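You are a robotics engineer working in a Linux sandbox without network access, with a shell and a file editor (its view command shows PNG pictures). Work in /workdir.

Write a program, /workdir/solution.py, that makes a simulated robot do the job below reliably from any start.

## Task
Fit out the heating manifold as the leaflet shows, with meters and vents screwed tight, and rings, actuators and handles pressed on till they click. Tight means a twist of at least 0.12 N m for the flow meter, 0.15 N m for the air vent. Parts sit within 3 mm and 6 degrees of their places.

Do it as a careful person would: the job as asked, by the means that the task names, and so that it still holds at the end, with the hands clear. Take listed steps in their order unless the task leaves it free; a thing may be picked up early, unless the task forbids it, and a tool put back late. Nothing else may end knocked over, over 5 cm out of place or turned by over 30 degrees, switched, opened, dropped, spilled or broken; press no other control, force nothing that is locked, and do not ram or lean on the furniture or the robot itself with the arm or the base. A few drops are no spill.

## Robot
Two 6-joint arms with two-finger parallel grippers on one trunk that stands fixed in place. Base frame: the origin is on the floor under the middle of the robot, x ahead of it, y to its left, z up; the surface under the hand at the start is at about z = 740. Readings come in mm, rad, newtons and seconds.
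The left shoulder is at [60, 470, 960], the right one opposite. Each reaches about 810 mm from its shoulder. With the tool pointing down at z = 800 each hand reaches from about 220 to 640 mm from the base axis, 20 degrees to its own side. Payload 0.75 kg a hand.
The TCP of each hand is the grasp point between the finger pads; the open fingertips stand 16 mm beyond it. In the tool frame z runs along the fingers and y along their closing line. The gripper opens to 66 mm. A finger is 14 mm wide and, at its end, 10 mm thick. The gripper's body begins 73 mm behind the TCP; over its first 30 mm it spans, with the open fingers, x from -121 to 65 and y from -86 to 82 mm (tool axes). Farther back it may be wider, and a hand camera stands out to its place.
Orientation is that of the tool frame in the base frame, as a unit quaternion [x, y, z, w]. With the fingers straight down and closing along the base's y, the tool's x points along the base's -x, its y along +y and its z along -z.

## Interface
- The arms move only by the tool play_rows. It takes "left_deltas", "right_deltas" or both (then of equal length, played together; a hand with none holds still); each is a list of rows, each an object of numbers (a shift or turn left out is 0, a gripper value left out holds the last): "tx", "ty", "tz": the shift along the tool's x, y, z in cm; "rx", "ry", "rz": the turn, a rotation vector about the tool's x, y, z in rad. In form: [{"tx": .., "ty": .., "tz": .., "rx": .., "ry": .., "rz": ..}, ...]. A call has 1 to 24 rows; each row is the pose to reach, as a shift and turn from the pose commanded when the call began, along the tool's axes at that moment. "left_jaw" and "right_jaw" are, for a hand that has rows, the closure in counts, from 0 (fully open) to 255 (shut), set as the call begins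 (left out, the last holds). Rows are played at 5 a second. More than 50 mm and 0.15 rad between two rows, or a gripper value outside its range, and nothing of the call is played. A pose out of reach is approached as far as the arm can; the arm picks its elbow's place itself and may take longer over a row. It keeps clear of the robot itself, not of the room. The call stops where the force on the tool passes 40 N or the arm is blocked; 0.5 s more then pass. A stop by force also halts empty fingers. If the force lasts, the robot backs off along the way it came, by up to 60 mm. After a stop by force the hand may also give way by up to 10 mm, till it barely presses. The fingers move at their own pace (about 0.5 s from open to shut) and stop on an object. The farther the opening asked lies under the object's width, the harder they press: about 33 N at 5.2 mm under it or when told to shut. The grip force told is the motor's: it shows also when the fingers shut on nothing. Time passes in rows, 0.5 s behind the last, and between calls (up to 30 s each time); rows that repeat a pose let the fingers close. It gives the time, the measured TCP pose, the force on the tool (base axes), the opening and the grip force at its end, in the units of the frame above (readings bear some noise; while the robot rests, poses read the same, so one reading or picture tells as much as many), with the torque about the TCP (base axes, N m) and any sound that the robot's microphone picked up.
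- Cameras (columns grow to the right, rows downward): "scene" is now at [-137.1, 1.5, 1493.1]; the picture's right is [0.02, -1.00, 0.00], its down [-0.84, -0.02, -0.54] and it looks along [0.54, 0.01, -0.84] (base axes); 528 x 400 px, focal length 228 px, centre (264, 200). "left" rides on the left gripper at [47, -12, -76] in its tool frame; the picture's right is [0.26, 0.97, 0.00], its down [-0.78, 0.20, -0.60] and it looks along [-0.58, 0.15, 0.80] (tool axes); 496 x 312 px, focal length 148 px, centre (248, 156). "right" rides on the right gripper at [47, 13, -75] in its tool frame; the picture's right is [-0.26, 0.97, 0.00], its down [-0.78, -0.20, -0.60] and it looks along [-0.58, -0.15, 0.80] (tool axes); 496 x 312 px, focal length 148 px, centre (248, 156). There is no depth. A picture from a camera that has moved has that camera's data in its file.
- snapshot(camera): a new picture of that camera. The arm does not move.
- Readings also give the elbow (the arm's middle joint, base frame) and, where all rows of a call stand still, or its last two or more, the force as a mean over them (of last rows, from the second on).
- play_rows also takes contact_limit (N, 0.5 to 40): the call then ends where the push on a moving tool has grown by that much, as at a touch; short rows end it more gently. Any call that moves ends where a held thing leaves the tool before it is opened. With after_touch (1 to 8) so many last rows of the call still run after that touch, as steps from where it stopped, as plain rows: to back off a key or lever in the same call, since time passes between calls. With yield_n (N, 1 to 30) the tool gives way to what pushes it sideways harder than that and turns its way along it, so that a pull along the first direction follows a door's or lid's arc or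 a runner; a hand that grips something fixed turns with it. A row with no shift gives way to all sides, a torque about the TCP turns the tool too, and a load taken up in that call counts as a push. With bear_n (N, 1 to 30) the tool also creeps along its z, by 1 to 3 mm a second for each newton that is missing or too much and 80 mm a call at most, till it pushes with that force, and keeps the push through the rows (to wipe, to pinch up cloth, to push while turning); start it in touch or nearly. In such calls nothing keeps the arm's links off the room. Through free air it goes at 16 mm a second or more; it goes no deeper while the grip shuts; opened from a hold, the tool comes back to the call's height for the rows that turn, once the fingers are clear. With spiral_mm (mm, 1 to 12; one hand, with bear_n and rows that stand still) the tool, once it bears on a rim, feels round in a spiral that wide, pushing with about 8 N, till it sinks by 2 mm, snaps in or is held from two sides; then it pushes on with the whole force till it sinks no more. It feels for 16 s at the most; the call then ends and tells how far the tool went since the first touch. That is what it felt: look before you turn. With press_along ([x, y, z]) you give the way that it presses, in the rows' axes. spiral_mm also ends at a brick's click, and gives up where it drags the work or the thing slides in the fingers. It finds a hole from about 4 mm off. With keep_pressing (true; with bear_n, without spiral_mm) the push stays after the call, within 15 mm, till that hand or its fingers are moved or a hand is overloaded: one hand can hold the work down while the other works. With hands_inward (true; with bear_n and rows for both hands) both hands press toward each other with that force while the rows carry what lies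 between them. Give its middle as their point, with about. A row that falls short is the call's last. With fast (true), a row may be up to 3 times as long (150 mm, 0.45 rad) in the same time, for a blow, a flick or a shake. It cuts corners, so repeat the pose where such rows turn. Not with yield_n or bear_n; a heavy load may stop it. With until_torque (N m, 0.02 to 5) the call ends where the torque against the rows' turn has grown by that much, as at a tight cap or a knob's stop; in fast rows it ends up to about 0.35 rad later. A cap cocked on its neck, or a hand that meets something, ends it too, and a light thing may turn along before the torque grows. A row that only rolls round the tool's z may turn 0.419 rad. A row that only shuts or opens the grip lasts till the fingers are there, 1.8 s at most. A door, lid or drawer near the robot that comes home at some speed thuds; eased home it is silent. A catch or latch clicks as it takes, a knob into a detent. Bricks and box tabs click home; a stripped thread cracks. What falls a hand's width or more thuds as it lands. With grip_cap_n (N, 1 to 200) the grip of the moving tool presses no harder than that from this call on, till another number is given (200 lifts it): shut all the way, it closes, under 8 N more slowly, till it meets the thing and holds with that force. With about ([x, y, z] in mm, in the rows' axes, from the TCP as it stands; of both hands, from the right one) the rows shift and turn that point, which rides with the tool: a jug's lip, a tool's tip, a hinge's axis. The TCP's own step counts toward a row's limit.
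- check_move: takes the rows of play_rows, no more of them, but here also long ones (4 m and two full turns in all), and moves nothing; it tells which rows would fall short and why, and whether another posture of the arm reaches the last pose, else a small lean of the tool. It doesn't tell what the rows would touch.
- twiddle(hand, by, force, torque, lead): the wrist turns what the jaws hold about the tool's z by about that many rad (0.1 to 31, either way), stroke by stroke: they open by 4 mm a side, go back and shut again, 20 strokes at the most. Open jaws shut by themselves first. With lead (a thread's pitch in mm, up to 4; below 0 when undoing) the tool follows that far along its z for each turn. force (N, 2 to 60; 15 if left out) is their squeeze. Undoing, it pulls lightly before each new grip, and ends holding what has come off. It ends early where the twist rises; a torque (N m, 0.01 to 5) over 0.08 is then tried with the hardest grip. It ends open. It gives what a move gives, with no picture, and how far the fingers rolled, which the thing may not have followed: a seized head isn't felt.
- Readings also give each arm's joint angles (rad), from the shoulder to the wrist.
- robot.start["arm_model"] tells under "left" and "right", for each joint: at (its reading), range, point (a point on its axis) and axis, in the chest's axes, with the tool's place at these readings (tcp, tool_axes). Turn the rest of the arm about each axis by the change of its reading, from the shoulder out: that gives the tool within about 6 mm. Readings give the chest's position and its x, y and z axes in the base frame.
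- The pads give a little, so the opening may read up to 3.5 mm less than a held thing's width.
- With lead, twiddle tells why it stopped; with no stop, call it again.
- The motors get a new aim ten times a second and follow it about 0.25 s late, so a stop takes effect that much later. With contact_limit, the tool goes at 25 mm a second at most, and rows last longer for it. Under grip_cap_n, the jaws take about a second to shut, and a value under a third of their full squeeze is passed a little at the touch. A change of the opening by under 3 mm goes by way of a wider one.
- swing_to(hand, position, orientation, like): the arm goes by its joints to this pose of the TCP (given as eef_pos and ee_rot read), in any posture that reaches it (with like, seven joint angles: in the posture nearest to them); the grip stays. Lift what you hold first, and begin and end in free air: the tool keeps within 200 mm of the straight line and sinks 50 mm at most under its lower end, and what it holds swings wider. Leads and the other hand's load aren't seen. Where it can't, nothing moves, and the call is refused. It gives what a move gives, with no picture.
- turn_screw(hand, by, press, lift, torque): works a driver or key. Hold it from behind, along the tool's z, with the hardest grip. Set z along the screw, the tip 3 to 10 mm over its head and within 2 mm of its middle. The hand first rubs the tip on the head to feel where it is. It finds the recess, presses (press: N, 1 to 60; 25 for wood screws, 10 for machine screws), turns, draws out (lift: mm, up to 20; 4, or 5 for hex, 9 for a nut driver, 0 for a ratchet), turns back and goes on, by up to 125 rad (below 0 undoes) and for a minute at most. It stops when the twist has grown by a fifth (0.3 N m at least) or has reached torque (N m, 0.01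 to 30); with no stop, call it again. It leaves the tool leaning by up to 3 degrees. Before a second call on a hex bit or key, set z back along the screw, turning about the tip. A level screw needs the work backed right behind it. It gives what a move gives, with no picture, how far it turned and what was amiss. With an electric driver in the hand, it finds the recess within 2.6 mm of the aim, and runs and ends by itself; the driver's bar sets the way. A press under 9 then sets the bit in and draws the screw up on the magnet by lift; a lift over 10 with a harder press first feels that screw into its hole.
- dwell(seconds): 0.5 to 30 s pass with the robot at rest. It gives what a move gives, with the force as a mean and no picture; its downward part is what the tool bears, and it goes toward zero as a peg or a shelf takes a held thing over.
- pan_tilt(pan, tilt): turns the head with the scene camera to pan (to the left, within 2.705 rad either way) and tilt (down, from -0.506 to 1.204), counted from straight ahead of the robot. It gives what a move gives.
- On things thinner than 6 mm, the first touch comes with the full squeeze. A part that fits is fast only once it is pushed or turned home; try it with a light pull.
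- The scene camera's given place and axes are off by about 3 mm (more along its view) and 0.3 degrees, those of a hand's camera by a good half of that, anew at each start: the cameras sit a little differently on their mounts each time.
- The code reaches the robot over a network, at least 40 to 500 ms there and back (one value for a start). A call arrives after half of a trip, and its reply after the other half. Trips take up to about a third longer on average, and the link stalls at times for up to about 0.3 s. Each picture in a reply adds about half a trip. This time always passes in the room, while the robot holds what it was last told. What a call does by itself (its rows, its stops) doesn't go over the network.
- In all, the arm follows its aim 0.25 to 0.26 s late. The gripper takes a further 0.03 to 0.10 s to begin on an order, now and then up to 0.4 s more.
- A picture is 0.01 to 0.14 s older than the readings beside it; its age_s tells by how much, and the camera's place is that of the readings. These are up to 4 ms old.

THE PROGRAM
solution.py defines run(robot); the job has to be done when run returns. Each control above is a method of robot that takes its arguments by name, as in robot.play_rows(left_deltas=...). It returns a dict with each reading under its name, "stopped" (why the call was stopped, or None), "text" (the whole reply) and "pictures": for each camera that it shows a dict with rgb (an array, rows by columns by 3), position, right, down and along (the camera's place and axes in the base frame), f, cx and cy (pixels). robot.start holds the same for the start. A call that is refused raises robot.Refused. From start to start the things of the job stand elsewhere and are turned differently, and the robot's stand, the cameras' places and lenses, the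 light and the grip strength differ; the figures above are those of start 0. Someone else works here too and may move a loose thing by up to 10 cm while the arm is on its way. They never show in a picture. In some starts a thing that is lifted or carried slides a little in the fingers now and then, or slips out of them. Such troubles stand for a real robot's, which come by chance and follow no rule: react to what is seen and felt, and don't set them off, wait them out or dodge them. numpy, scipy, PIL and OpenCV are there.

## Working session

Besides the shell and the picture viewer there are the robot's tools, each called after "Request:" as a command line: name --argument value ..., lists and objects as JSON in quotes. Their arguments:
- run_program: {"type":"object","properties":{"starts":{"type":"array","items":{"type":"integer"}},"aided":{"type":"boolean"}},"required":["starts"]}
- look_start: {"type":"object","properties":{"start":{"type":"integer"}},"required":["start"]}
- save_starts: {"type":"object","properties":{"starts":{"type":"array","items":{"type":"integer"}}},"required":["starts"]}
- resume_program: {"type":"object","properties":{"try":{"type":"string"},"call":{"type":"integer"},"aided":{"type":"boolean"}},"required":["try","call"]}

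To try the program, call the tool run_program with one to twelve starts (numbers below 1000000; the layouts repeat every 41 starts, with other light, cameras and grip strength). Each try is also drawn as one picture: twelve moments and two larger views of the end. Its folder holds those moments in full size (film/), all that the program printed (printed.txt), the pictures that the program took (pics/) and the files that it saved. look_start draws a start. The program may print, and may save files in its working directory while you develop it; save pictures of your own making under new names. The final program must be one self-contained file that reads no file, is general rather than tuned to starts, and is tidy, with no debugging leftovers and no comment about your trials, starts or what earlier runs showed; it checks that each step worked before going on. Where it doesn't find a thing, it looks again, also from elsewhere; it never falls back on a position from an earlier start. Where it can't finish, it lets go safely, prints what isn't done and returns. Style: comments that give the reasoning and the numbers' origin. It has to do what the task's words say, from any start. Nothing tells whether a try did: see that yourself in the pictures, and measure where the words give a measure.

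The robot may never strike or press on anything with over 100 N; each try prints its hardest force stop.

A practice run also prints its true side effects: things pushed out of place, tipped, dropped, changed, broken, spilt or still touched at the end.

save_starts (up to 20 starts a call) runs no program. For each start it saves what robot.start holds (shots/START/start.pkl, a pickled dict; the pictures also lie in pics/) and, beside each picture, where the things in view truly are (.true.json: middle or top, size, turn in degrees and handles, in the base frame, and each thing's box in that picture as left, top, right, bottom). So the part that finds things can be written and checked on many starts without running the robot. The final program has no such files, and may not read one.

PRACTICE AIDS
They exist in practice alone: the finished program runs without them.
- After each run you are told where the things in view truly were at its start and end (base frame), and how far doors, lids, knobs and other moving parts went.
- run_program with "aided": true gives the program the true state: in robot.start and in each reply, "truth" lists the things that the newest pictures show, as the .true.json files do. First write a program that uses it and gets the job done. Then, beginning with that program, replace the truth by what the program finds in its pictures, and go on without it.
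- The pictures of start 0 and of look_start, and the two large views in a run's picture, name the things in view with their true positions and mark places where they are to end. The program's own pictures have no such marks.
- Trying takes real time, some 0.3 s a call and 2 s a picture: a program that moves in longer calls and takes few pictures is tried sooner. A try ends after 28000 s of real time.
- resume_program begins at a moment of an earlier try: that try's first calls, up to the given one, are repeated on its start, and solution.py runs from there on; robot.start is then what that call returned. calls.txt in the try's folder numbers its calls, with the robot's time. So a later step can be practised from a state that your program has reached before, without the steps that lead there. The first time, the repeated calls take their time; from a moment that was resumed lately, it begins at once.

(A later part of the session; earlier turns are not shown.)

```bash
cd /workdir; cat src/g_plan.py
```

```text
from f_scene import *  # DEV

# ---------------------------------------------------------------- room for the hand

def box_points(low, high, step):
    """Points on the faces of a box."""
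    axes = [np.linspace(a, b, int(np.ceil((b - a) / step)) + 1) for a, b in zip(low, high)]
    grid = np.stack(np.meshgrid(*axes), -1).reshape(-1, 3)
    return grid[((grid == low) | (grid == high)).any(1)]


# The gripper in the tool frame. Fingers: shut, but thickened by the least play of 3.5 mm a side.
# Body: the rail, the hand's camera, the housing on the other side, and the wrist.
FINGERS = np.array([[x, side * y, z] for z in (16, 11, 5, -2, -10, -19, -29, -40, -51, -62, -73) for side in (-1, 1)
                    for x in finger_half_width(z) * np.linspace(-1, 1, 3 if z > -5 else 5)
                    for y in (0.01, 3.5 + finger_thickness(z))], np.float32)
BODY = np.vstack([box_points(np.array(low), np.array(high), 24) for low, high in (
    ((-20, -84, -80), (20, 84, PALM)), ((35, -22, -73), (58, 22, -72)), ((64, -22, -90), (65, 22, -83)),
    ((-121, -24, -97), (-38, 24, -96)), ((-121, -24, -135), (-120, 24, -116)),
    ((-38, -35, -225), (32, 35, -90)))]).astype(np.float32)
BODY = BODY[np.unique(np.round(BODY / 12), axis=0, return_index=True)[1]]


def finger_points(tools, widths):
    """The fingers at these poses, set for parts of these widths."""
    tools = tools.astype(np.float32)
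    spread = (np.asarray(widths)[..., None] / 2 * tools[..., :3, 1]).astype(np.float32)
    return apply(tools, FINGERS) + np.sign(FINGERS[:, 1:2]) * spread[..., None, :]


class Heights:
    """A plan of how high things stand, 1 mm a cell, widened by several margins."""

    CORNER, SHAPE = np.array([100, -850]), (780, 1600)
    MARGINS = (1.5, 3.5, 5.5, 8.5, 16.5)
    PLAY = (3.5, 4.5, 5.5, 7.0)      # how far beside a part each finger opens, for each of the first four
    TRAVEL_FLOOR = TABLE_Z + 98      # over a flow meter on the board, in case one has been moved

    def __init__(self, solids):
        plan = np.full(self.SHAPE, 10 * TABLE_Z, np.uint16)      # in tenths of a millimetre
        for solid in sorted(solids, key=lambda s: s[:, 2].max()):
            outline = cv2.convexHull(np.round(16 * (solid[:, :2] - self.CORNER)[:, ::-1]).astype(np.int32))
            cv2.fillConvexPoly(plan, outline, round(10 * solid[:, 2].max()), shift=4)
        self.plans = [cv2.dilate(plan, np.ones((3, 3)))]
        for step in np.diff(self.MARGINS).astype(int):
            disc = norm(pixel_grid((-step, -step), (2 * step + 1,) * 2)) < step + 0.4
            self.plans.append(cv2.dilate(self.plans[-1], disc.astype(np.uint8)))

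    def cells(self, points):
        rows, columns = (np.clip(points[..., k] + np.float32(0.5 - self.CORNER[k]), 0, self.SHAPE[k] - 1).astype(np.int32) for k in (0, 1))
        return rows * self.SHAPE[1] + columns

    def gap(self, points, level):
        """How far a set of points (last but one axis) stays above everything."""
        return (points[..., 2] - np.float32(0.1) * self.plans[level].take(self.cells(points))).min(-1)

    def room(self, tools, widths, eased=0):
        """For each pose the number of margins (0 to 4) by which the fingers pass; 0 if the body doesn't.

        The more the limits are eased (0 to 2), the closer the hand may come to things.
        """
        room = np.zeros(len(tools), int)
        left = np.flatnonzero(self.gap(apply(tools.astype(np.float32), BODY), 3 - eased) > 6 - 2.7 * eased)
        fingers = finger_points(tools[left], np.broadcast_to(widths, len(tools))[left])
        for level in range(4):
            free = self.gap(fingers, level) > (1.2, -1.5, -2.5)[eased]
            left, fingers = left[free], fingers[free]
            room[left] += 1
        return room

    def free_to_travel(self, tools, arm):
        """Whether the hand and its load keep well clear of everything at these poses."""
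        points = [finger_points(tools, arm.opening), apply(tools, BODY)]
        if arm.load:
            points.append(apply(tools @ arm.load.pose, arm.load.kind.points))
        points = np.concatenate(points, -2)
        points[..., 0] = np.maximum(points[..., 0], TRUNK_FRONT + 20)      # the robot keeps clear of its trunk by itself
        return (self.gap(points, 4) > 14) & (points[..., 2].min(-1) > self.TRAVEL_FLOOR)

    def spots(self, radius, table_edge):
        """Places on the table or the board with level ground within a radius, and how far that reaches."""
        plan = self.plans[0][::4, ::4]
        level = (cv2.morphologyEx(plan, cv2.MORPH_GRADIENT, np.ones((2, 2))) == 0) & (plan < 10 * (TABLE_Z + BOARD_HEIGHT + 1))
        level[:max(0, int(table_edge + 10 - self.CORNER[0]) // 4)] = False
        reach = 4 * cv2.distanceTransform(level.astype(np.uint8), cv2.DIST_L2, 5)
        cells = np.argwhere(reach > radius)
        return np.column_stack([4 * cells + self.CORNER, plan[tuple(cells.T)] / 10]), reach[tuple(cells.T)]


# ---------------------------------------------------------------- grasps and plans
#
# Plans are compared by a cost in which 1 is about as bad as leaning the hand by 45 degrees.

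# tool: the tool's pose in the part's frame as the fingers come; held: the same once they have shut.
# width: what they shut to; span: what they have to clear when open.
GRASP = np.dtype([("tool", float, (4, 4)), ("held", float, (4, 4)), ("width", float), ("span", float), ("cost", float)])


def square_grasps(kind):
    """The grasps that close squarely across a part's axis; the fingers may come at any angle to it.

    Held at 45 degrees, a lying part is brought upright by leaning the hand over from one side to the other.
    """
    found = []
    x, z = np.meshgrid(np.arange(-27, 27.1), np.arange(0.25, kind.length, 0.5) - kind.length / 2)
    # A handle may be held across its thickness, at the hub or on a wing, or by the wings' ends.
    for across, aside in ((0, 0), (0, -21), (0, 21), (1, 0)) if kind.winged else ((1, 0),):
        # How far the part stands out toward a finger, over the plane in which the finger lies.
        relief = np.zeros_like(x)
        for s in kind.stack:
            half = s[across] * (np.abs(x) < s[1 - across]) if kind.winged else np.sqrt(np.maximum(s[0] ** 2 - x ** 2, 0))
            relief = np.maximum(relief, half * (z > s[-2]) * (z < s[-1]))
        points, relief = np.column_stack([x[relief > 0], 0 * x[relief > 0], z[relief > 0]]), relief[relief > 0]
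        side = pose(np.zeros(3), turn((1 - across) * np.pi / 2 * EZ))
        for slant, hold, depth in itertools.product(range(-144, 145, 8), kind.holds, (0, 4, 8, 11, 14.5)):
            along = turn(slant * DEG * EY) @ -EZ
            tool = tool_pose(aside * EX + (hold - kind.length / 2) * EZ - depth * along, along, EY)
            u, _, w = apply(inverse(tool), points).T
            inside = np.minimum(FINGER_TIP - w, finger_half_width(w) - np.abs(u))
            half = relief[inside > -1.5].max()
            touched = (inside > 0.5) & (w > -10) & (relief > half - 0.15)
            if not touched.any() or w.min() < PALM + 14:
                continue
            # A short line of contact lets the part swivel, and one near the pad's rim may be missed.
            line, margin = np.ptp(points[touched, 2]), inside[touched].max()
            if line >= 5 and margin >= 2.4:
                # Thin stems and wings, a handle's span and a hexagon's corners are poor holds.
                poor = half > 25 or half < 5 or (kind is METER and half > 12)
                found.append((side @ tool, side @ tool, 2 * half, 2 * half,
                              0.25 * max(0, 6 - margin) + 0.15 * max(0, 9 - line)
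                              + 0.01 * abs(hold - kind.holds[0]) + 0.8 * poor + 0.05 * abs(aside)))
    return np.array(found, GRASP)


def awkward_grasps(kind, square):
    """Grasps that only serve to get a hemmed-in part into the open."""
    # With half the usual play, or askew, so that closing swings a slim part into line; a light
    # handle gives way the most.
    found = [(tool, held, width, span - 3.5, cost + 1.5) for tool, held, width, span, cost in square]
    slim = square[square["width"] < 24]
    for tip, swivel in itertools.product((0, -17, 17, -28, 28), (0, -17, 17)) if kind.winged else ((-17, 0), (17, 0)):
        askew = np.hypot(tip, swivel) * DEG
        twist = pose(8 * EZ) @ pose(np.zeros(3), turn([tip * DEG, 0, swivel * DEG])) @ pose(-8 * EZ)
        # The pads meet the part over some 16 mm, which takes that much more opening.
        found += [(tool @ twist, held, width, (span + 16 * np.sin(askew)) / np.cos(askew), cost + 1.5 + 2 * askew)
                  for tool, held, width, span, cost in slim if askew]
    # End to end along the part's axis; a handle by the height of one wing.
    ends = [([0, y, 3.5], 14) for y in (-24, -17, 17, 24)] if kind.winged else [([0, 0, 0], kind.length)] * (kind.length < 55)
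    for (middle, width), azimuth, depth in itertools.product(ends, range(0, 360, 15) if kind.winged else [0], (6, 10, 13.5)):
        along = heading(azimuth * DEG)
        tool = tool_pose(middle - depth * along, along, EZ)
        found += [(tool, tool, width, width - less, 1.5 + 0.05 * depth + 0.4 * less + 0.02 * abs(middle[1])) for less in (0, 3.5)]
    return np.array(found, GRASP)


def frames_of(kind, placed):
    """All the poses in which a part would be just as it is at this one."""
    return placed @ kind.symmetries


CAP_TILT = 14 * DEG      # enough for the upper rim to lead the lower one by 8 mm
STRAIGHT_UP = pose([60 * EZ])


def tipped(frame, tilt):
    """A level cap's pose once it has been turned about its upper inner rim, so that its lower rim stands back."""
    rim = frame[:3, 3] - CAP.length / 2 * frame[:3, 2] + 17 * EZ
    return pose(rim, turn(tilt * np.cross(frame[:3, 2], EZ))) @ shifted(frame, -rim)


class Plan:
    """To take a thing, seen as lying in a frame, with an arm by a grasp; cost counts all that follows, too."""

    def __init__(self, cost, thing, arm, grasp, frame):
        self.cost, self.thing, self.arm, self.grasp, self.frame = cost, thing, arm, grasp, frame
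        self.seat = None      # where to fit it, or else ...
        self.rest = None      # ... the pose at which to set it down, or else ...
        self.avoid = None     # ... it goes anywhere in the open, maybe away from this point


class Drag:
    """To press on a thing with shut fingers, from a tool pose, and slide it along the ground by a shift."""

    def __init__(self, cost, thing, arm, start, shift):
        self.cost, self.thing, self.arm, self.start, self.shift = cost, thing, arm, start, shift


class Planner:
    DETOUR = 2.5         # setting a part down and taking it up again
    EASY = 3.2           # up to this, a part is taken as it lies

    def __init__(self, scene, arms):
        self.scene, self.arms = scene, arms
        self.square = {kind: square_grasps(kind) for kind in KINDS}
        self.any_grasp = {kind: np.concatenate([square, awkward_grasps(kind, square)]) for kind, square in self.square.items()}
        self.setbacks = []      # tool poses at which something went wrong

    def rate(self, arms, heights, tools, spans, away=STRAIGHT_UP, eased=0):
        """Each arm's cost of working at these tool poses; inf where the hand can't, or can't make the moves away.

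        Plans are made with stricter limits than they are carried out with (eased), as no grip comes out quite as planned.
        """
        costs = np.full((len(arms), len(tools)), np.inf)
        lean, skew = np.arccos(np.clip(-tools[:, 2, 2], -1, 1)), np.abs(tools[:, 2, 1])
        left = np.flatnonzero((lean < (58 + 5 * eased) * DEG) & (skew < 0.7 + 0.05 * eased))
        for arm, row in zip(arms, costs):
            q = arm.joints(np.concatenate([[tools[left]], away[:, None] @ tools[left]]))
            # Leave the joints some room for corrections, more so where the elbow or the wrist is nearly straight.
            slack = np.minimum(q - JOINT_LOW, JOINT_HIGH - q).min((0, 2))
            straight = np.minimum(q[..., 2] - 0.48, q[..., 4] - 0.32).min(0)
            strain = np.maximum(0, 1 - straight / 0.38) + 0.15 * np.abs(q[0, :, 3]) + 0.04 * np.abs(q[0, :, 5])
            row[left] = np.where((slack > 0.06 - 0.028 * eased) & (straight > -0.04 * eased), strain, np.inf)
        left = np.flatnonzero(np.isfinite(costs).any(0))
        passed = [tools[left], *(move @ tools[left] for move in away if move[2, 2] < 0.99)]      # a tilt needs room of its own
        room = np.min([heights.room(t, np.broadcast_to(spans, len(tools))[left], eased) for t in passed], 0)
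        costs[:, left] += np.array([np.inf, 2.5, 1.0, 0.3, 0.0])[room] + (lean[left] / (45 * DEG)) ** 2 + 1.5 * skew[left]
        for setback in self.setbacks:
            distance, rotation = apart(tools[left], setback)
            costs[:, left] += 1.2 * np.exp(-(distance / 20) ** 2 - (rotation / 0.6) ** 2)
        return costs

    def options(self, heights, kind, placed, grasps, away=STRAIGHT_UP, eased=0):
        """For each arm and grasp, the least cost of holding a part at this pose, and the frame that gives it."""
        frames = frames_of(kind, placed)
        table = np.stack([self.rate(self.arms, heights, (batch[:, None] @ grasps["tool"]).reshape(-1, 4, 4),
                                    np.tile(grasps["span"], len(batch)), away, eased).reshape(len(self.arms), len(batch), -1)
                          for batch in np.split(frames, max(1, len(frames) // 12))], 1).reshape(len(self.arms), len(frames), -1)
        return table.min(1), frames[table.argmin(1)]

    def takings(self, thing, grasps, gone=(), eased=0):
        """The options for taking a thing up, if some other things were gone."""
        seat = self.scene.seat_around(thing)
        return self.options(Heights(self.scene.solids([thing, *gone], seat)), thing.kind, thing.pose, grasps, self.away_from(seat), eased)

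    def fittings(self, seat, gone):
        """For each arm and square grasp, the cost of fitting a part held so, if some things were gone."""
        grasps = self.square[seat.kind]
        return grasps["cost"] + self.options(Heights(self.scene.solids(gone, seat)), seat.kind, self.scene.seat_pose(seat),
                                             grasps, self.away_from(seat))[0]

    def away_from(self, seat):
        """The moves that take a part from a seat, or from the ground, back along the way by which it comes."""
        if seat is None:
            return STRAIGHT_UP
        placed = self.scene.seat_pose(seat)
        if seat.kind is CAP:
            hooking = tipped(shifted(placed, 15 * placed[:3, 2] + 4 * EZ), CAP_TILT)
            return np.array([hooking @ inverse(placed), pose((seat.mouth + 12) * placed[:3, 2] + 10 * EZ)])
        return pose([(seat.mouth + 40) * EZ])

    def resting_places(self, heights, kind, tilts, arm=None, avoid=None):
        """(cost, pose) for setting a part down, maybe by a given arm: where both get at it, and where either does with ease."""
        places = []
        for tilt in tilts:
            upright = tilt in (0, 180)
            spots, reach = heights.spots(12 + (kind.radius if upright else norm(kind.points).max()), self.scene.table_edge)
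            # Near the table's edge a part might roll off; near the manifold or the neighbouring job it would be in the way.
            costs = np.maximum(60 - reach, 0) / 40 + np.maximum(self.scene.table_edge + 90 - spots[:, 0], 0) / 50
            aside = -apply(inverse(self.scene.manifold.pose), spots)[:, 0]
            costs[~self.scene.in_work_area(spots) | (aside < 235) | (aside > 835)] = np.inf
            if arm:
                costs += np.maximum(norm(spots[:, :2] - arm.shoulder[:2]) - 560, 0) / 3
            if avoid is not None:
                costs += np.maximum(230 - norm(spots[:, :2] - avoid[:2]), 0) / 15
            # An upright hand works best from 330 to 530 mm from its shoulder.
            stretch = [(np.maximum(np.abs(norm(spots[:, :2] - a.shoulder[:2]) - 430) - 100, 0) / 90) ** 2 for a in self.arms]
            for strain in [sum(stretch)] * (6 if upright else 2) + stretch * (2 if upright else 1):
                if not np.isfinite(costs).any():
                    break
                best = np.argmin(costs + strain)
                for azimuth in np.arange(0, 180 if upright else 360, 30) if kind.winged or not upright else (0,):
                    rotation = turn(azimuth * DEG * EZ) @ turn(tilt * DEG * EY)
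                    places.append((costs[best] + kind.rests[tilt], pose(spots[best] + kind.lowest(rotation) * EZ, rotation)))
                costs[norm(spots - spots[best]) < 35] = np.inf
        return places

    def fitting(self, thing, seat):
        """The first step of the best way to get a thing onto a seat, or None."""
        kind, grasps = thing.kind, self.square[thing.kind]
        taking, frames = self.takings(thing, grasps)
        if np.isinf(taking).all():
            return None
        heights, holding = Heights(self.scene.solids([thing])), grasps["cost"]
        fitting = self.fittings(seat, [thing])
        total, rests = taking + fitting, np.full(taking.shape, None)
        places, tables = [], []
        # Resting places are dear to rate, so each batch is only tried if the plan is still poor.
        for batch, good in (([0], self.DETOUR), ([tilt for tilt in kind.rests if tilt], 2 * self.DETOUR + 2)):
            if total.min() < fitting.min() + good + 0.5:
                break
            more = self.resting_places(heights, kind, batch)
            places, tables = places + more, tables + [self.options(heights, kind, rest, grasps)[0] for _, rest in more]
            if not places:
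                continue
            onward, table = fitting, np.array(tables)
            for _ in range(3):      # the cost from having it in hand, with up to three more stops
                from_place = (table + onward).min((1, 2)) + [cost for cost, _ in places] + self.DETOUR
                by_place = table + holding + from_place[:, None, None]
                onward = np.minimum(fitting, by_place.min(0))
            better = taking + by_place.min(0) < total
            total, rests = np.where(better, taking + by_place.min(0), total), np.where(better, by_place.argmin(0), rests)
        best = np.unravel_index(total.argmin(), total.shape)
        if np.isinf(total[best]):
            return None
        plan = Plan(total[best], thing, self.arms[best[0]], grasps[best[1]], frames[best])
        plan.seat, plan.rest = (seat, None) if rests[best] is None else (None, places[rests[best]][1])
        return plan

    def moving(self, thing, avoid=None, eased=0):
        """The best way to take a thing by any grasp at all and put it in the open, or None."""
        grasps = self.any_grasp[thing.kind]
        costs, frames = self.takings(thing, grasps, eased=eased)
        costs = costs + grasps["cost"]
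        if self.scene.wedged(thing):
            # The fingers will slide on it, so they go straight down and as deep as they can.
            tools = frames @ grasps["tool"]
            costs = costs + 0.4 * (tools[..., 2, 3] - thing.middle[2]) + 6 * angle(tools[..., :3, 2], -EZ)
        best = np.unravel_index(costs.argmin(), costs.shape)
        if np.isinf(costs[best]):
            return None
        plan = Plan(costs[best], thing, self.arms[best[0]], grasps[best[1]], frames[best])
        plan.avoid = avoid
        return plan

    def clearing(self, thing, grasps):
        """A plan that moves another part out of the way to a thing, if that makes taking it much easier."""
        def ease(gone):
            return (self.takings(thing, grasps, gone)[0] + grasps["cost"]).min()

        # A leaning hand reaches over parts up to 230 mm away.
        gone = sorted((t for t in self.scene.parts() if t is not thing and norm(t.middle - thing.middle) < 230),
                      key=lambda t: -norm(t.middle - thing.middle))
        now, freed = ease([]), ease(gone)
        if now < self.EASY or not freed + 1.5 < now:
            return None
        for other in list(gone):
            if ease([t for t in gone if t is not other]) <= min(max(freed + 0.7, self.EASY), now - 1.5):
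                gone.remove(other)
        return min(filter(None, (self.moving(other, thing.middle) for other in gone)), key=lambda plan: plan.cost, default=None)

    def ease(self, heights, thing, shift):
        """The least cost of taking a thing if it lay so far from where it does."""
        grasps = self.square[thing.kind]
        return (self.options(heights, thing.kind, shifted(thing.pose, shift), grasps)[0] + grasps["cost"]).min()

    def dragging(self, thing, haven=None):
        """The best way to slide a thing to where it can be taken, or else toward the shift haven; None if there is none."""
        kind, shut = thing.kind, -7      # shut fingers need no play
        if thing.middle[2] > TABLE_Z + 60 or self.scene.wedged(thing):
            return None
        heights, points = Heights(self.scene.solids([thing])), apply(thing.pose, np.vstack([kind.points, kind.points / 2]))

        def rate(tools):
            """The fingertips may sink by 4 mm under the thing's top."""
            return np.minimum(*(self.rate(self.arms, heights, shifted(tools, -4 * EZ), shut, eased=e) + 1.5 * e for e in (1, 2)))

        # The fingertips' lowest corner is set on the thing's top; the nearer to its middle, the less it tips.
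        tools = np.array([pointing_down(0 * EZ, yaw * DEG, lean * DEG * heading(azimuth * DEG)) for yaw in range(0, 360, 10)
                          for lean in range(0, 57, 7) for azimuth in range(0, 360, 12 if lean else 360)])
        corners = finger_points(tools, shut)
        lowness = np.exp(corners[..., 2:].min(1, keepdims=True) - corners[..., 2:])
        tools = shifted(tools, -(lowness * corners).sum(1) / lowness.sum(1))
        top = points[points[:, 2] > points[:, 2].max() - 1]
        asides = np.unique(np.round(np.multiply.outer([0, 0.3, 0.5, 0.7], top[::len(top) // 6 + 1] - top.mean(0)).reshape(-1, 3) / 5), axis=0) * 5
        starts = np.concatenate([shifted(tools, top.mean(0) + aside) for aside in asides])
        tipping = np.repeat(0.01 * norm(asides) ** 2, len(tools))
        best = np.argsort(np.concatenate([rate(batch).min(0) for batch in np.split(starts, len(asides))]) + tipping)[:300]
        starts, tipping, drags = starts[best], tipping[best], []
        for way in heading(np.arange(0, 360, 20) * DEG):
            costs = rate(starts)
            for length in range(15, 121, 15):
                # Under the load the sticking joints fall some 10 mm short.
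                shift = (length + 10) * way
                costs = np.maximum(costs, rate(shifted(starts, shift)))
                brink = shift[0] < 0 and points[:, 0].min() + shift[0] < self.scene.table_edge + (15 if kind.winged else 30)
                if brink or heights.gap(points + length * way, 0) < -3 or np.isinf(costs).all():
                    break
                if haven is None:
                    onward = self.ease(heights, thing, length * way)
                else:
                    onward = np.interp(norm(haven - length * way), [0, norm(haven)], [0, 30], right=np.inf)
                k, i = np.unravel_index((costs + tipping).argmin(), costs.shape)
                if np.isfinite(onward):
                    drags.append(Drag(3 + (costs[k, i] + tipping[i] + onward) / 2, thing, self.arms[k], starts[i], shift))
        return min(drags, key=lambda drag: drag.cost, default=None)

    def herding(self, thing):
        """A step toward the nearest place where a thing could be taken: other parts leave the way there, then it is slid along."""
        heights, points = Heights(self.scene.solids(self.scene.parts())), apply(thing.pose, thing.kind.points)
        shifts = (reach * heading(azimuth) for reach in range(20, 240, 20) for azimuth in np.arange(0, 2 * np.pi, 20 / reach))
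        haven = next((s for s in shifts if heights.gap(points + s, 2) > -3 and self.ease(heights, thing, s) < self.EASY), None)
        if haven is None:
            return None
        way = np.linspace(thing.middle, thing.middle + haven, 9)
        others = [t for t in self.scene.parts() if t is not thing and norm(way - t.middle).min() < 70]
        return next(filter(None, (self.moving(other, thing.middle) for other in others)), None) or self.dragging(thing, haven)

    def blockers(self, seat):
        """The loose parts that have got onto a seat, or else those that hem it in."""
        near = [t for t in self.scene.parts() if norm(t.middle - self.scene.seat_pose(seat)[:3, 3]) < 150]
        now = self.fittings(seat, []).min() if near else 0
        return ([t for t in near if self.scene.seat_around(t) is seat]
                or [t for t in near if now > self.EASY and self.fittings(seat, [t]).min() + 2 < now])

    def freeing(self, thing, avoid=None):
        """The best way to get a thing that can't be fitted from where it lies into the open, or None."""
        plan = self.clearing(thing, self.square[thing.kind]) or self.moving(thing, avoid)
        if not plan or plan.cost > 4.5:
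            plan = min(filter(None, (plan, self.dragging(thing))), key=lambda plan: plan.cost, default=None)
        return plan or self.clearing(thing, self.any_grasp[thing.kind]) or self.moving(thing, avoid, eased=1) or self.herding(thing)

    def next_step(self, seat):
        """What to do next for a seat, or None."""
        blockers = self.blockers(seat)
        for thing in blockers:
            plan = self.freeing(thing, thing.middle)
            if plan:
                return plan
        if any(self.scene.seat_around(thing) is seat for thing in blockers):
            return None
        things = self.scene.parts(seat.kind)
        plans = [self.fitting(thing, seat) for thing in things if not self.scene.wedged(thing)]
        # Something seen only once may be a mistake.
        plan = min(filter(None, plans), key=lambda plan: plan.cost + 2 * max(0, 2 - plan.thing.belief), default=None)
        if plan:
            return self.clearing(plan.thing, self.square[seat.kind]) or plan
        return next(filter(None, map(self.freeing, things)), None)
```

```bash
cd /workdir; for r in 390 443; do echo == $r; grep -v "no .* could be got" runs/043_start$r/log.txt | cut -c1-190 | sed -n 3,40p; done; echo == 402;  grep -v "no .* could be got" runs/043_start402/log.txt | grep -v release | cut -c1-150 | sed -n 3,60p
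```

```text
== 390
[74 p32 t128 c19] wedged []
[74 p32 t128 c21] blue handle on the blue bar at -153: the right arm goes for the thermometer at [482. -50. 757.]
[92 p35 t176 c22]    release w 37.4 slid [ 0.1 -0.5] 0.4 true-est [ 2.2  5.  -0.5] tilt 1 0
[94 p35 t179 c25] blue handle on the blue bar at -153: the right arm goes for the blue handle at [618. -54. 751.]
[113 p37 t220 c27] blue handle on the blue bar at -153: the right arm goes for the blue handle at [601. -51. 762.]
[123 p39 t241 c29] blue handle on the blue bar at -153: the left arm goes for the inlet cap at [455.  68. 764.]
[140 p42 t278 c30]    release w 37.5 slid [-0.1 -0.1] 0.9 true-est [-1.7  6.   0.6] tilt 1 0
[142 p42 t281 c31] blue handle on the blue bar at -153: the right arm goes for the thermometer at [404. -62. 757.]
[145 p43 t291 c31] the thermometer isn't where it was
[147 p44 t292 c35] blue handle on the blue bar at -153: the right arm goes for the blue handle at [604. -49. 756.]
[159 p46 t321 c36] blue handle on the blue bar at -153: the right arm goes for the blue handle at [602. -52. 759.]
[177 p48 t356 c38] blue handle on the blue bar at -153: the right arm goes for the flow meter at [447.  12. 790.]
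[197 p51 t387 c39]    release w 13.8 slid [-0.6 -0.3] 0.2 true-est [ 1.8  3.8 -0.1] tilt 0 0
[199 p51 t389 c41] blue handle on the blue bar at -153: the right arm goes for the blue handle at [604. -50. 754.]
[310 p95 t646 c97] END real 758 s; not done: ['flow meter on the red bar at 50', 'flow meter on the red bar at 0']
== 443
[74 p32 t133 c22] wedged []
[74 p32 t133 c24] valve insert on the blue bar at -50: the left arm goes for the actuator at [509. -55. 766.]
[97 p35 t198 c24]    release w 38.9 slid [-0.8 -0.6] 0.1 true-est [-0.5 -1.4  0.4] tilt 0 0
[99 p35 t200 c27] valve insert on the blue bar at -50: the right arm goes for the valve insert at [ 585. -105.  752.]
[112 p37 t237 c30] valve insert on the blue bar at -50: the right arm goes for the valve insert at [ 586. -105.  752.]
[124 p39 t270 c34] valve insert on the blue bar at -50: the right arm goes for the valve insert at [ 586. -105.  752.]
[137 p41 t302 c37] valve insert on the blue bar at -50: the right arm goes for the valve insert at [ 586. -105.  752.]
[149 p43 t336 c40] valve insert on the blue bar at -50: the right arm goes for the valve insert at [ 574. -103.  752.]
[161 p45 t368 c43] valve insert on the blue bar at -50: the right arm goes for the valve insert at [566. -95. 756.]
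[163 p46 t374 c43] the valve insert isn't where it was
[166 p47 t377 c46] valve insert on the blue bar at -50: the right arm goes for the valve insert at [567. -94. 756.]
[185 p49 t417 c48] valve insert on the blue bar at -50: the right arm goes for the lock ring at [407. -55. 746.]
[200 p52 t448 c49]    release w 28.3 slid [0.4 0.2] 1.3 true-est [-0.9 -0.9  0.7] tilt 1 0
[202 p52 t451 c49] looking for a valve insert
[310 p97 t710 c100] END real 784 s; not done: ['flow meter on the red bar at 50', 'flow meter on the red bar at 0']
== 402
[74 p32 t151 c21] wedged []
[74 p32 t151 c23] valve insert on the blue bar at -50: the left arm goes for the actuator at [510. -55. 766.]
[96 p35 t219 c26] valve insert on the blue bar at -50: the right arm goes for the valve insert at [ 586. -104.  752.]
[109 p37 t258 c30] valve insert on the blue bar at -50: the right arm goes for the valve insert at [ 587. -104.  752.]
[127 p39 t303 c33] valve insert on the blue bar at -50: the right arm goes for the valve insert at [ 587. -104.  752.]
[144 p41 t343 c36] valve insert on the blue bar at -50: the right arm goes for the valve insert at [ 587. -104.  752.]
[157 p43 t380 c39] valve insert on the blue bar at -50: the right arm goes for the valve insert at [ 587. -104.  752.]
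[173 p45 t420 c42] valve insert on the blue bar at -50: the right arm goes for the valve insert at [ 587. -104.  752.]
[186 p47 t457 c46] valve insert on the blue bar at -50: the right arm goes for the valve insert at [ 587. -104.  752.]
[201 p49 t494 c49] valve insert on the blue bar at -50: the right arm goes for the valve insert at [ 587. -104.  752.]
[216 p51 t534 c52] valve insert on the blue bar at -50: the right arm goes for the valve insert at [ 587. -104.  752.]
[228 p53 t568 c56] valve insert on the blue bar at -50: the right arm goes for the valve insert at [ 587. -104.  752.]
[241 p55 t605 c59] valve insert on the blue bar at -50: the right arm goes for the valve insert at [ 587. -104.  752.]
[253 p57 t638 c62] valve insert on the blue bar at -50: the right arm goes for the valve insert at [ 587. -104.  752.]
[267 p59 t677 c65] valve insert on the blue bar at -50: the right arm goes for the valve insert at [ 587. -104.  752.]
[283 p61 t715 c68] valve insert on the blue bar at -50: the right arm goes for the valve insert at [ 587. -104.  752.]
[297 p63 t754 c72] valve insert on the blue bar at -50: the right arm goes for the valve insert at [ 587. -104.  752.]
[310 p65 t790 c75] valve insert on the blue bar at -50: the right arm goes for the valve insert at [ 587. -104.  752.]
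[322 p67 t822 c76] RESURVEY 25 0
[392 p99 t963 c83] board [453.02 146.85   0.  ] manifold [ 452.94 -290.13    4.73] edge 254.5 parts [3, 3, 1, 3, 2, 2, 1, 1, 2] weak [(np.int64(16), [
[394 p100 t971 c87] valve insert on the blue bar at -50: the right arm goes for the valve insert at [ 586. -104.  752.]
[407 p102 t1009 c90] valve insert on the blue bar at -50: the right arm goes for the valve insert at [ 592. -104.  752.]
[421 p104 t1038 c94] valve insert on the blue bar at -50: the right arm goes for the valve insert at [ 590. -106.  752.]
[432 p106 t1064 c97] valve insert on the blue bar at -50: the right arm goes for the valve insert at [ 590. -107.  752.]
[443 p108 t1090 c101] valve insert on the blue bar at -50: the right arm goes for the valve insert at [ 589. -108.  752.]
[462 p110 t1134 c104] valve insert on the blue bar at -50: the right arm goes for the valve insert at [ 589. -108.  752.]
[472 p112 t1157 c108] valve insert on the blue bar at -50: the right arm goes for the valve insert at [ 588. -112.  752.]
[491 p114 t1203 c112] valve insert on the blue bar at -50: the right arm goes for the valve insert at [ 587. -112.  752.]
[501 p116 t1227 c116] valve insert on the blue bar at -50: the right arm goes for the valve insert at [ 586. -116.  752.]
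[513 p118 t1261 c121] valve insert on the blue bar at -50: the right arm goes for the valve insert at [ 584. -119.  752.]
[529 p120 t1303 c125] valve insert on the blue bar at -50: the right arm goes for the valve insert at [ 579. -118.  752.]
[541 p122 t1339 c129] valve insert on the blue bar at -50: the right arm goes for the valve insert at [ 580. -126.  752.]
[559 p124 t1382 c134] valve insert on the blue bar at -50: the right arm goes for the valve insert at [ 573. -129.  752.]
[573 p126 t1420 c138] valve insert on the blue bar at -50: the right arm goes for the valve insert at [ 574. -129.  752.]
[585 p128 t1455 c142] valve insert on the blue bar at -50: the right arm goes for the valve insert at [ 574. -130.  752.]
[597 p130 t1491 c145] valve insert on the blue bar at -50: the right arm goes for the lock ring at [408. -56. 747.]
[619 p133 t1538 c146] looking for a valve insert
[629 p136 t1565 c149] valve insert on the blue bar at -50: the right arm goes for the valve insert at [ 561. -116.  755.]
[640 p138 t1594 c153] valve insert on the blue bar at -50: the right arm goes for the valve insert at [544. -97. 752.]
[657 p140 t1637 c156] valve insert on the blue bar at -50: the right arm goes for the valve insert at [545. -98. 751.]
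[671 p142 t1674 c156] looking for a valve insert
[706 p156 t1768 c173] looking for a valve insert
[794 p192 t2003 c219] END real 1947 s; not done: ['flow meter on the red bar at 50', 'flow meter on the red bar at 0']
```

```bash
cd /workdir; cat t74.py t75.py t77.py; cat devrun.py | head -120
```

```text
from runlib import *
import sys
name,call,k=sys.argv[1],int(sys.argv[2]),int(sys.argv[3])
J=Off(name,call); sc=J.scene; P=J.planner; arms,V=load_run(name); ims=[]
for th in sc.parts(KINDS[k]):
    print(th.middle.round(1),th.axis.round(2),th.wing.round(2),th.belief,th.odds,apply(inverse(sc.board.pose),[th.middle]).round(),sc.table_edge); print(why(P,sc,th))
    for e in (0,1,2): m=P.moving(th,None,e); print('moving',e,m and (m.cost,m.arm.side))
    d=P.dragging(th); print('drag',d and (d.cost,d.shift))
    ims.append(plan_image(sc,th.middle,th))
    for v in near_views(V,th.middle,3,call-60,call+5):
        p=v.project(th.middle)[0]; outline(v,th.kind,th.pose); M=np.array([[3,0,150-3*p[0]],[0,3,150-3*p[1]]]); ims.append(cv2.warpAffine(v.rgb,M,(300,300),flags=cv2.INTER_CUBIC))
        print([(t['centre'],t['tilt'],t['yaw']) for t in v.truth if t['name']==NAMES[k]])
cv2.imwrite('o.png',np.hstack(ims)[...,::-1])
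from runlib import *
import sys
name,k=sys.argv[1],int(sys.argv[2]); ims=[]
for call in map(int,sys.argv[3:]):
    J=Off(name,call); sc=J.scene; P=J.planner
    for th in sc.parts(KINDS[k]):
        print(call,th.middle.round(1),th.axis.round(2),th.belief,why(P,sc,th))
        t0=time.time(); d=P.dragging(th); print(' drag',d and (round(d.cost,2),d.shift,d.arm.side,d.start[:3,2]),'%.1f s'%(time.time()-t0), [m and round(m.cost,1) for m in (P.moving(th,None,e) for e in (0,1,2))])
        ims.append(plan_image(sc,th.middle,th,200,400))
cv2.imwrite('o.png',np.hstack(ims)[...,::-1])
from tplan import *
import f_scene,e_net
f_scene.Eyes=lambda:None
J=Off(sys.argv[1],int(sys.argv[2])); sc=J.scene; t0=time.process_time()
print(play(J.planner,sc,'x',[s for s in sc.seats if not s.filled]),time.process_time()-t0)
if IMS: grid(IMS,5,'v/fail.png')
"""practice wrapper: logs, records pictures with the truth, checkpoints"""
import os; os.environ['OMP_NUM_THREADS']=os.environ['OPENBLAS_NUM_THREADS']='1'
from dev import *
import a_base,b_arm,c_calib,d_kit,e_net,f_scene,g_plan,h_work,i_job,traceback,copy
from i_job import *
cv2.setNumThreads(1)
NAMES=['flow meter','lock ring','valve insert','valve actuator','air vent','dial thermometer','blue wing handle','red wing handle','inlet cap']
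class S: robot=None; job=None; pics=0; board=None; known=[]; off=np.zeros(3)
def dnote(*w): log('[%d p%d t%.0f c%.0f]'%(S.robot.n,S.pics,S.robot.last['clock'],time.process_time()),*w)
for m in (a_base,b_arm,c_calib,d_kit,e_net,f_scene,g_plan,h_work,i_job): m.note=dnote
_look=Arm.look
def look(a):
    v=_look(a); v.truth=S.robot.truth; sc=S.job.scene; S.pics+=1; v.number=S.pics
    with open('views.pkl','ab') as f: pickle.dump(dict(png=cv2.imencode('.png',v.rgb)[1],f=v.f,q=v.q,side=a.side,opening=a.opening,truth=v.truth,call=S.robot.n,tag='near' if sc.located else 'survey',
        held=a.load and (a.load.kind.index,a.load.gripped,a.load.pose),filled=[s.filled+s.done for s in sc.seats],manifold=copy.copy(sc.manifold.state),boardstate=copy.copy(sc.board.state),
        things=[(t.mark,t.pose,t.belief) for t in sc.things if t.kind]),f)
    return v
Arm.look=look
def truth_propose(eyes,v):
    out=[]; T=list(v.truth)
    if not S.job.scene.located:
        B=pose([S.board[0]-.5,S.board[1],740]); M=B@pose([0,-437,0],turn(-np.pi/2*EZ))
        out+=[Sighting(m,apply(F,[p])[0]) for F,ms in((B,BOARD_MARKS),(M,MANIFOLD_MARKS)) for m,p in [(m,p[:3,3] if p.ndim>1 else p) for m,p in ms]]
    for t in T:
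        c=np.array(t['centre'],float)
        if t['name'] in NAMES:
            k=NAMES.index(t['name']); w=heading(np.array(t['yaw']*DEG)); a=t['tilt']*DEG
            if t['tilt']<8 or t['tilt']>172: out.append(Sighting(k,c,EZ*np.sign(np.cos(a)),w))
            elif k in(6,7): out+=[Sighting(k,c,R@EZ,R@w) for R in [turn(heading(np.array(t['yaw']*DEG+np.pi/2*j))*a) for j in range(4)]]
            else: out+=[Sighting(k,c,heading(z)*np.sin(a)+EZ*np.cos(a)) for z in np.arange(6)*np.pi/3]
        elif 'pack' in t['name']: out.append(Sighting(PACK,c))
    if S.leaflet:
        t=S.leaflet; a=t['yaw']*DEG; e,b=heading(np.array(a)),heading(np.array(a+np.pi/2)); out+=[Sighting(CORNER,np.array(t['centre'])*[1,1,0]-g*e*210-b*96.5+740*EZ,g*e) for g in(1,-1)]
    return [s for s in out if v.shows(s.middle,450)]
def checkpoint(job):
    sc=job.scene; os.makedirs('ck',exist_ok=True)
    st=dict(arms=[(a.shoulder,a.mount,a.unknowns,a.command,a.command_known,a.jaw,a in job.parked) for a in job.arms],seats=[(s.filled,s.done) for s in sc.seats],fix=[(f.state,f.weight) for f in(sc.manifold,sc.board)],edge=sc.table_edge,
            things=[{k:v for k,v in t.__dict__.items() if k not in('scene','kind')} for t in sc.things],board=S.board,leaflet=S.leaflet)
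    pickle.dump(st,open('ck/%d.pkl'%S.robot.n,'wb'))
def restore(job,path):
    st=pickle.load(open(path,'rb')); sc=job.scene; S.board,S.leaflet=st['board'],st['leaflet']
    for a,(sh,m,u,c,k,j,p) in zip(job.arms,st['arms']):
        a.shoulder,a.mount=sh,m; a.calibrate(u); a.read(S.robot.start); a.command,a.command_known,a.jaw=c,k,j
        if p: job.parked.add(a)
    for s,(f,d) in zip(sc.seats,st['seats']): s.filled,s.done=f,d
    for f,(s,w) in zip((sc.manifold,sc.board),st['fix']): f.state,f.weight=s,w; f.first_pose=f.pose
    sc.table_edge=st['edge']; sc.located=True
    for d in st['things']: t=Thing.__new__(Thing); t.__dict__.update(d); t.prior=d.get('prior',.1*t.axis); t.scene=sc; t.kind=KINDS[t.mark] if t.mark<PORT else None; sc.things.append(t)
def truth_of(kind,p):
    c=[t for t in S.robot.truth or [] if t['name']==NAMES[kind.index]]
    return min(c,key=lambda t:norm(t['centre']-p)) if c else None
Rec.yaw=lambda r,kind,arm:(lambda t:t and (t['yaw'],t['centre'][2]))(truth_of(kind,arm.tool[:3,3]))
def tell(tag,arm):
    if not arm.load: return
    p=(arm.tool@arm.load.pose); t=truth_of(arm.load.kind,p[:3,3]); ch=arm.load.pose[:3,3]-arm.load.gripped[:3,3]
    dnote('  ',tag,'w %.1f'%arm.opening,'slid',ch[[0,2]].round(1),'%.1f'%(apart(arm.load.pose,arm.load.gripped)[1]/DEG),*(('true-est',(t['centre']-p[:3,3]).round(1),'tilt',t['tilt'],'%.0f'%(angle(p[:3,2],EZ)/DEG)) if t else ()))
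class DevJob(Job):
    def advance(s,seat,n):
        checkpoint(s)
        if S.robot.n>S.limit or s.scene.seats.index(seat)>=S.seats: raise SystemExit
        super().advance(seat,n)
        if seat.done:
            p=s.scene.seat_pose(seat)[:3,3]; t=truth_of(seat.kind,p); dnote('DONE',seat.name,*(((t['centre']-p).round(1),t['tilt']) if t else ()))
    def trace(s,tag,arm,left=None):
        if left is None:
            p=s.scene.seat_pose(arm)[:3,3]; t=truth_of(arm.kind,p); dnote('  ',tag,*(((t['centre']-p).round(1),t['tilt']) if t else ()))
        else: tell('%s left %.1f F %s'%(tag,left,arm.force.round()),arm)
    def survey(s,calibrating):
        if S.resume and calibrating: return restore(s,S.resume)
        if not calibrating: dnote('RESURVEY',s.scene.manifold.missed,s.scene.board.missed)
        super().survey(calibrating); sc=s.scene; pickle.dump([(a.shoulder,a.mount,a.unknowns) for a in s.arms],open('cal.pkl','wb'))
        dnote('board',sc.board.state,'manifold',sc.manifold.state,'edge',sc.table_edge,'parts',[len(sc.parts(k)) for k in KINDS],'weak',[(t.mark,t.middle.round().tolist(),round(t.belief,1)) for t in sc.things if t.belief<2],'corner',[(t.middle.round().tolist(),t.axis.round(2).tolist()) for t in sc.things if t.mark==CORNER])
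    def aim(s,arm,high):
        r=super().aim(arm,high); tell('aim %s marks %d %s'%('' if r else 'UNSEEN',s.scene.manifold.agreeing,s.scene.manifold.state*[1,1,57.3]),arm); return r
    def let_go(s,arm,o): tell('release',arm); super().let_go(arm,o)
def go(robot,resume=None,limit=4000,seats=99,cheat=False,practice=False):
    t0=time.time(); robot=S.robot=Rec(robot); S.resume,S.limit,S.seats=resume,limit,seats; T=robot.truth or []
    S.board=next((t['centre'] for t in T if t['name']=='manifold kit board'),None); S.leaflet=next((t for t in T if t['name']=='manifold leaflet'),None)
    if resume: robot.start['pictures']=None; init=Arm.__init__
    if cheat: Eyes.propose=truth_propose
    try:
        if resume:
            def arm_init(a,r,side): a.robot,a.side,a.jaw,a.load,a.clicked=r,side,0,None,False; Kinematics.__init__(a,side,[0,0,0],np.eye(4))
            Arm.__init__=arm_init
        job=S.job=(Practice if practice else DevJob)(robot)
        if not resume:
            if T: robot.pan_tilt(pan=2.5,tilt=0.0); robot.snapshot(camera='scene')
            robot.pan_tilt(pan=-.35,tilt=.8)
            if cheat and (S.board is None or S.leaflet is None):
                for t in json_truth(): S.board=t['centre'] if t['name']=='manifold kit board' else S.board; S.leaflet=t if t['name']=='manifold leaflet' else S.leaflet
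        job.work(); job.withdraw()
    except SystemExit: pass
    except NotFound as e: dnote(e); job.withdraw()
    except Exception: log(traceback.format_exc())
    dnote('END real %.0f s; not done:'%(time.time()-t0),[s.name for s in S.job.scene.seats if not s.done][:2])
def json_truth():
    s=int(os.getcwd().split('start')[-1]); s=100+(s-100)%41; D=pickle.load(open('/workdir/data/A%d.pkl'%s,'rb')); return D['first']+[t for v in D['views'] for t in v['truth']]
class Practice(DevJob):
    W=np.array([1.2,.7,1.8,3,1.2,2.6,.5,.5,1.8])
    def shuffle(s,rng):
        sc,P=s.scene,s.planner; T=[t for t in sc.parts() if t.belief>1]
        w=np.array([s.W[t.mark]*(.25 if t.axis[2]<-.7 else 1.5 if t.axis[2]<.7 else 1) for t in T]); th=T[rng.choice(len(T),p=w/w.sum())]; kind=th.kind
        g=P.square[kind]; c,F=P.takings(th,g); c=c+g['cost']
        if not np.isfinite(c).any(): return
        lean=np.arccos(-(F@g['tool'])[...,2,2].clip(-1,1)); want=rng.choice([90,115,180],p=[.4,.3,.3] if th.axis[2]>.7 else [.1,.1,.8] if kind in(ACTUATOR,THERMOMETER,CAP,INSERT,BLUE_HANDLE,RED_HANDLE) else [.6,.4,0])
        b=np.unravel_index((c*.5-(4*g['tool'][:,2,2] if want>100 else 1.5*np.nan_to_num(lean))+rng.uniform(0,1.2,c.shape)).argmin(),c.shape); arm=s.arms[b[0]]
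        dnote('shuffle',kind.name,th.middle.round(),'tilt %.0f'%(angle(th.axis,EZ)/DEG)); P.setbacks=[]; s.pick(Plan(0,th,arm,g[b[1]],F[b])); load=arm.load
        v=arm.look(); load.observe(sc.eyes,v); H=Heights(sc.solids())
        for rep in range(4):
            spot=apply(sc.board.pose,[[rng.uniform(-130,120),rng.uniform(-190,230),0]])[0]
            tools=np.array([pointing_down(spot,rng.uniform(0,7),rng.uniform(0,1.05)**.5*heading(np.array(rng.uniform(0,7)))) for _ in range(500)]); tools[:,:2,3]+=rng.normal(0,40,(500,2))
            pts=np.concatenate([apply(tools@load.pose,kind.points),finger_points(tools,load.width+8)],1); tools=shifted(tools,(2.5-H.gap(pts,1))[:,None]*EZ); part=tools@load.pose
            high=apply(part,kind.points)[...,2].min(1)-754; cost=P.rate([arm],H,tools,load.width,eased=1)[0]*.15+np.abs(np.arccos(part[:,2,2].clip(-1,1))/DEG-want)/20+np.maximum(high-12,0)/12+9*(part[:,0,3]<sc.table_edge+70)
            if cost.min()<7: break
        else: return s.put_away(arm)
        s.travel(arm,tools[cost.argmin()]); p=arm.tool@load.pose; t=truth_of(kind,p[:3,3]); a=p[:3,2]; tilt=angle(a,EZ)/DEG
        with open('hints.pkl','ab') as f: pickle.dump(dict(call=S.robot.n,k=kind.index,pose=p,tilt=tilt,truth=t),f)
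        s.let_go(arm,min(66,load.width+16)); s.rise(arm); y=rng.uniform(0,7)
        for j in range(3): s.look_over(p[:3,3]*[1,1,0]+760*EZ,(y+2.1*j+np.pi)%(2*np.pi)-np.pi,rng.uniform(0,110),arm if norm(arm.shoulder-p[:3,3])<680 else None)
        t=truth_of(kind,p[:3,3]); u=min(sc.parts(kind),key=lambda u:norm(u.middle-p[:3,3]),default=None)
```

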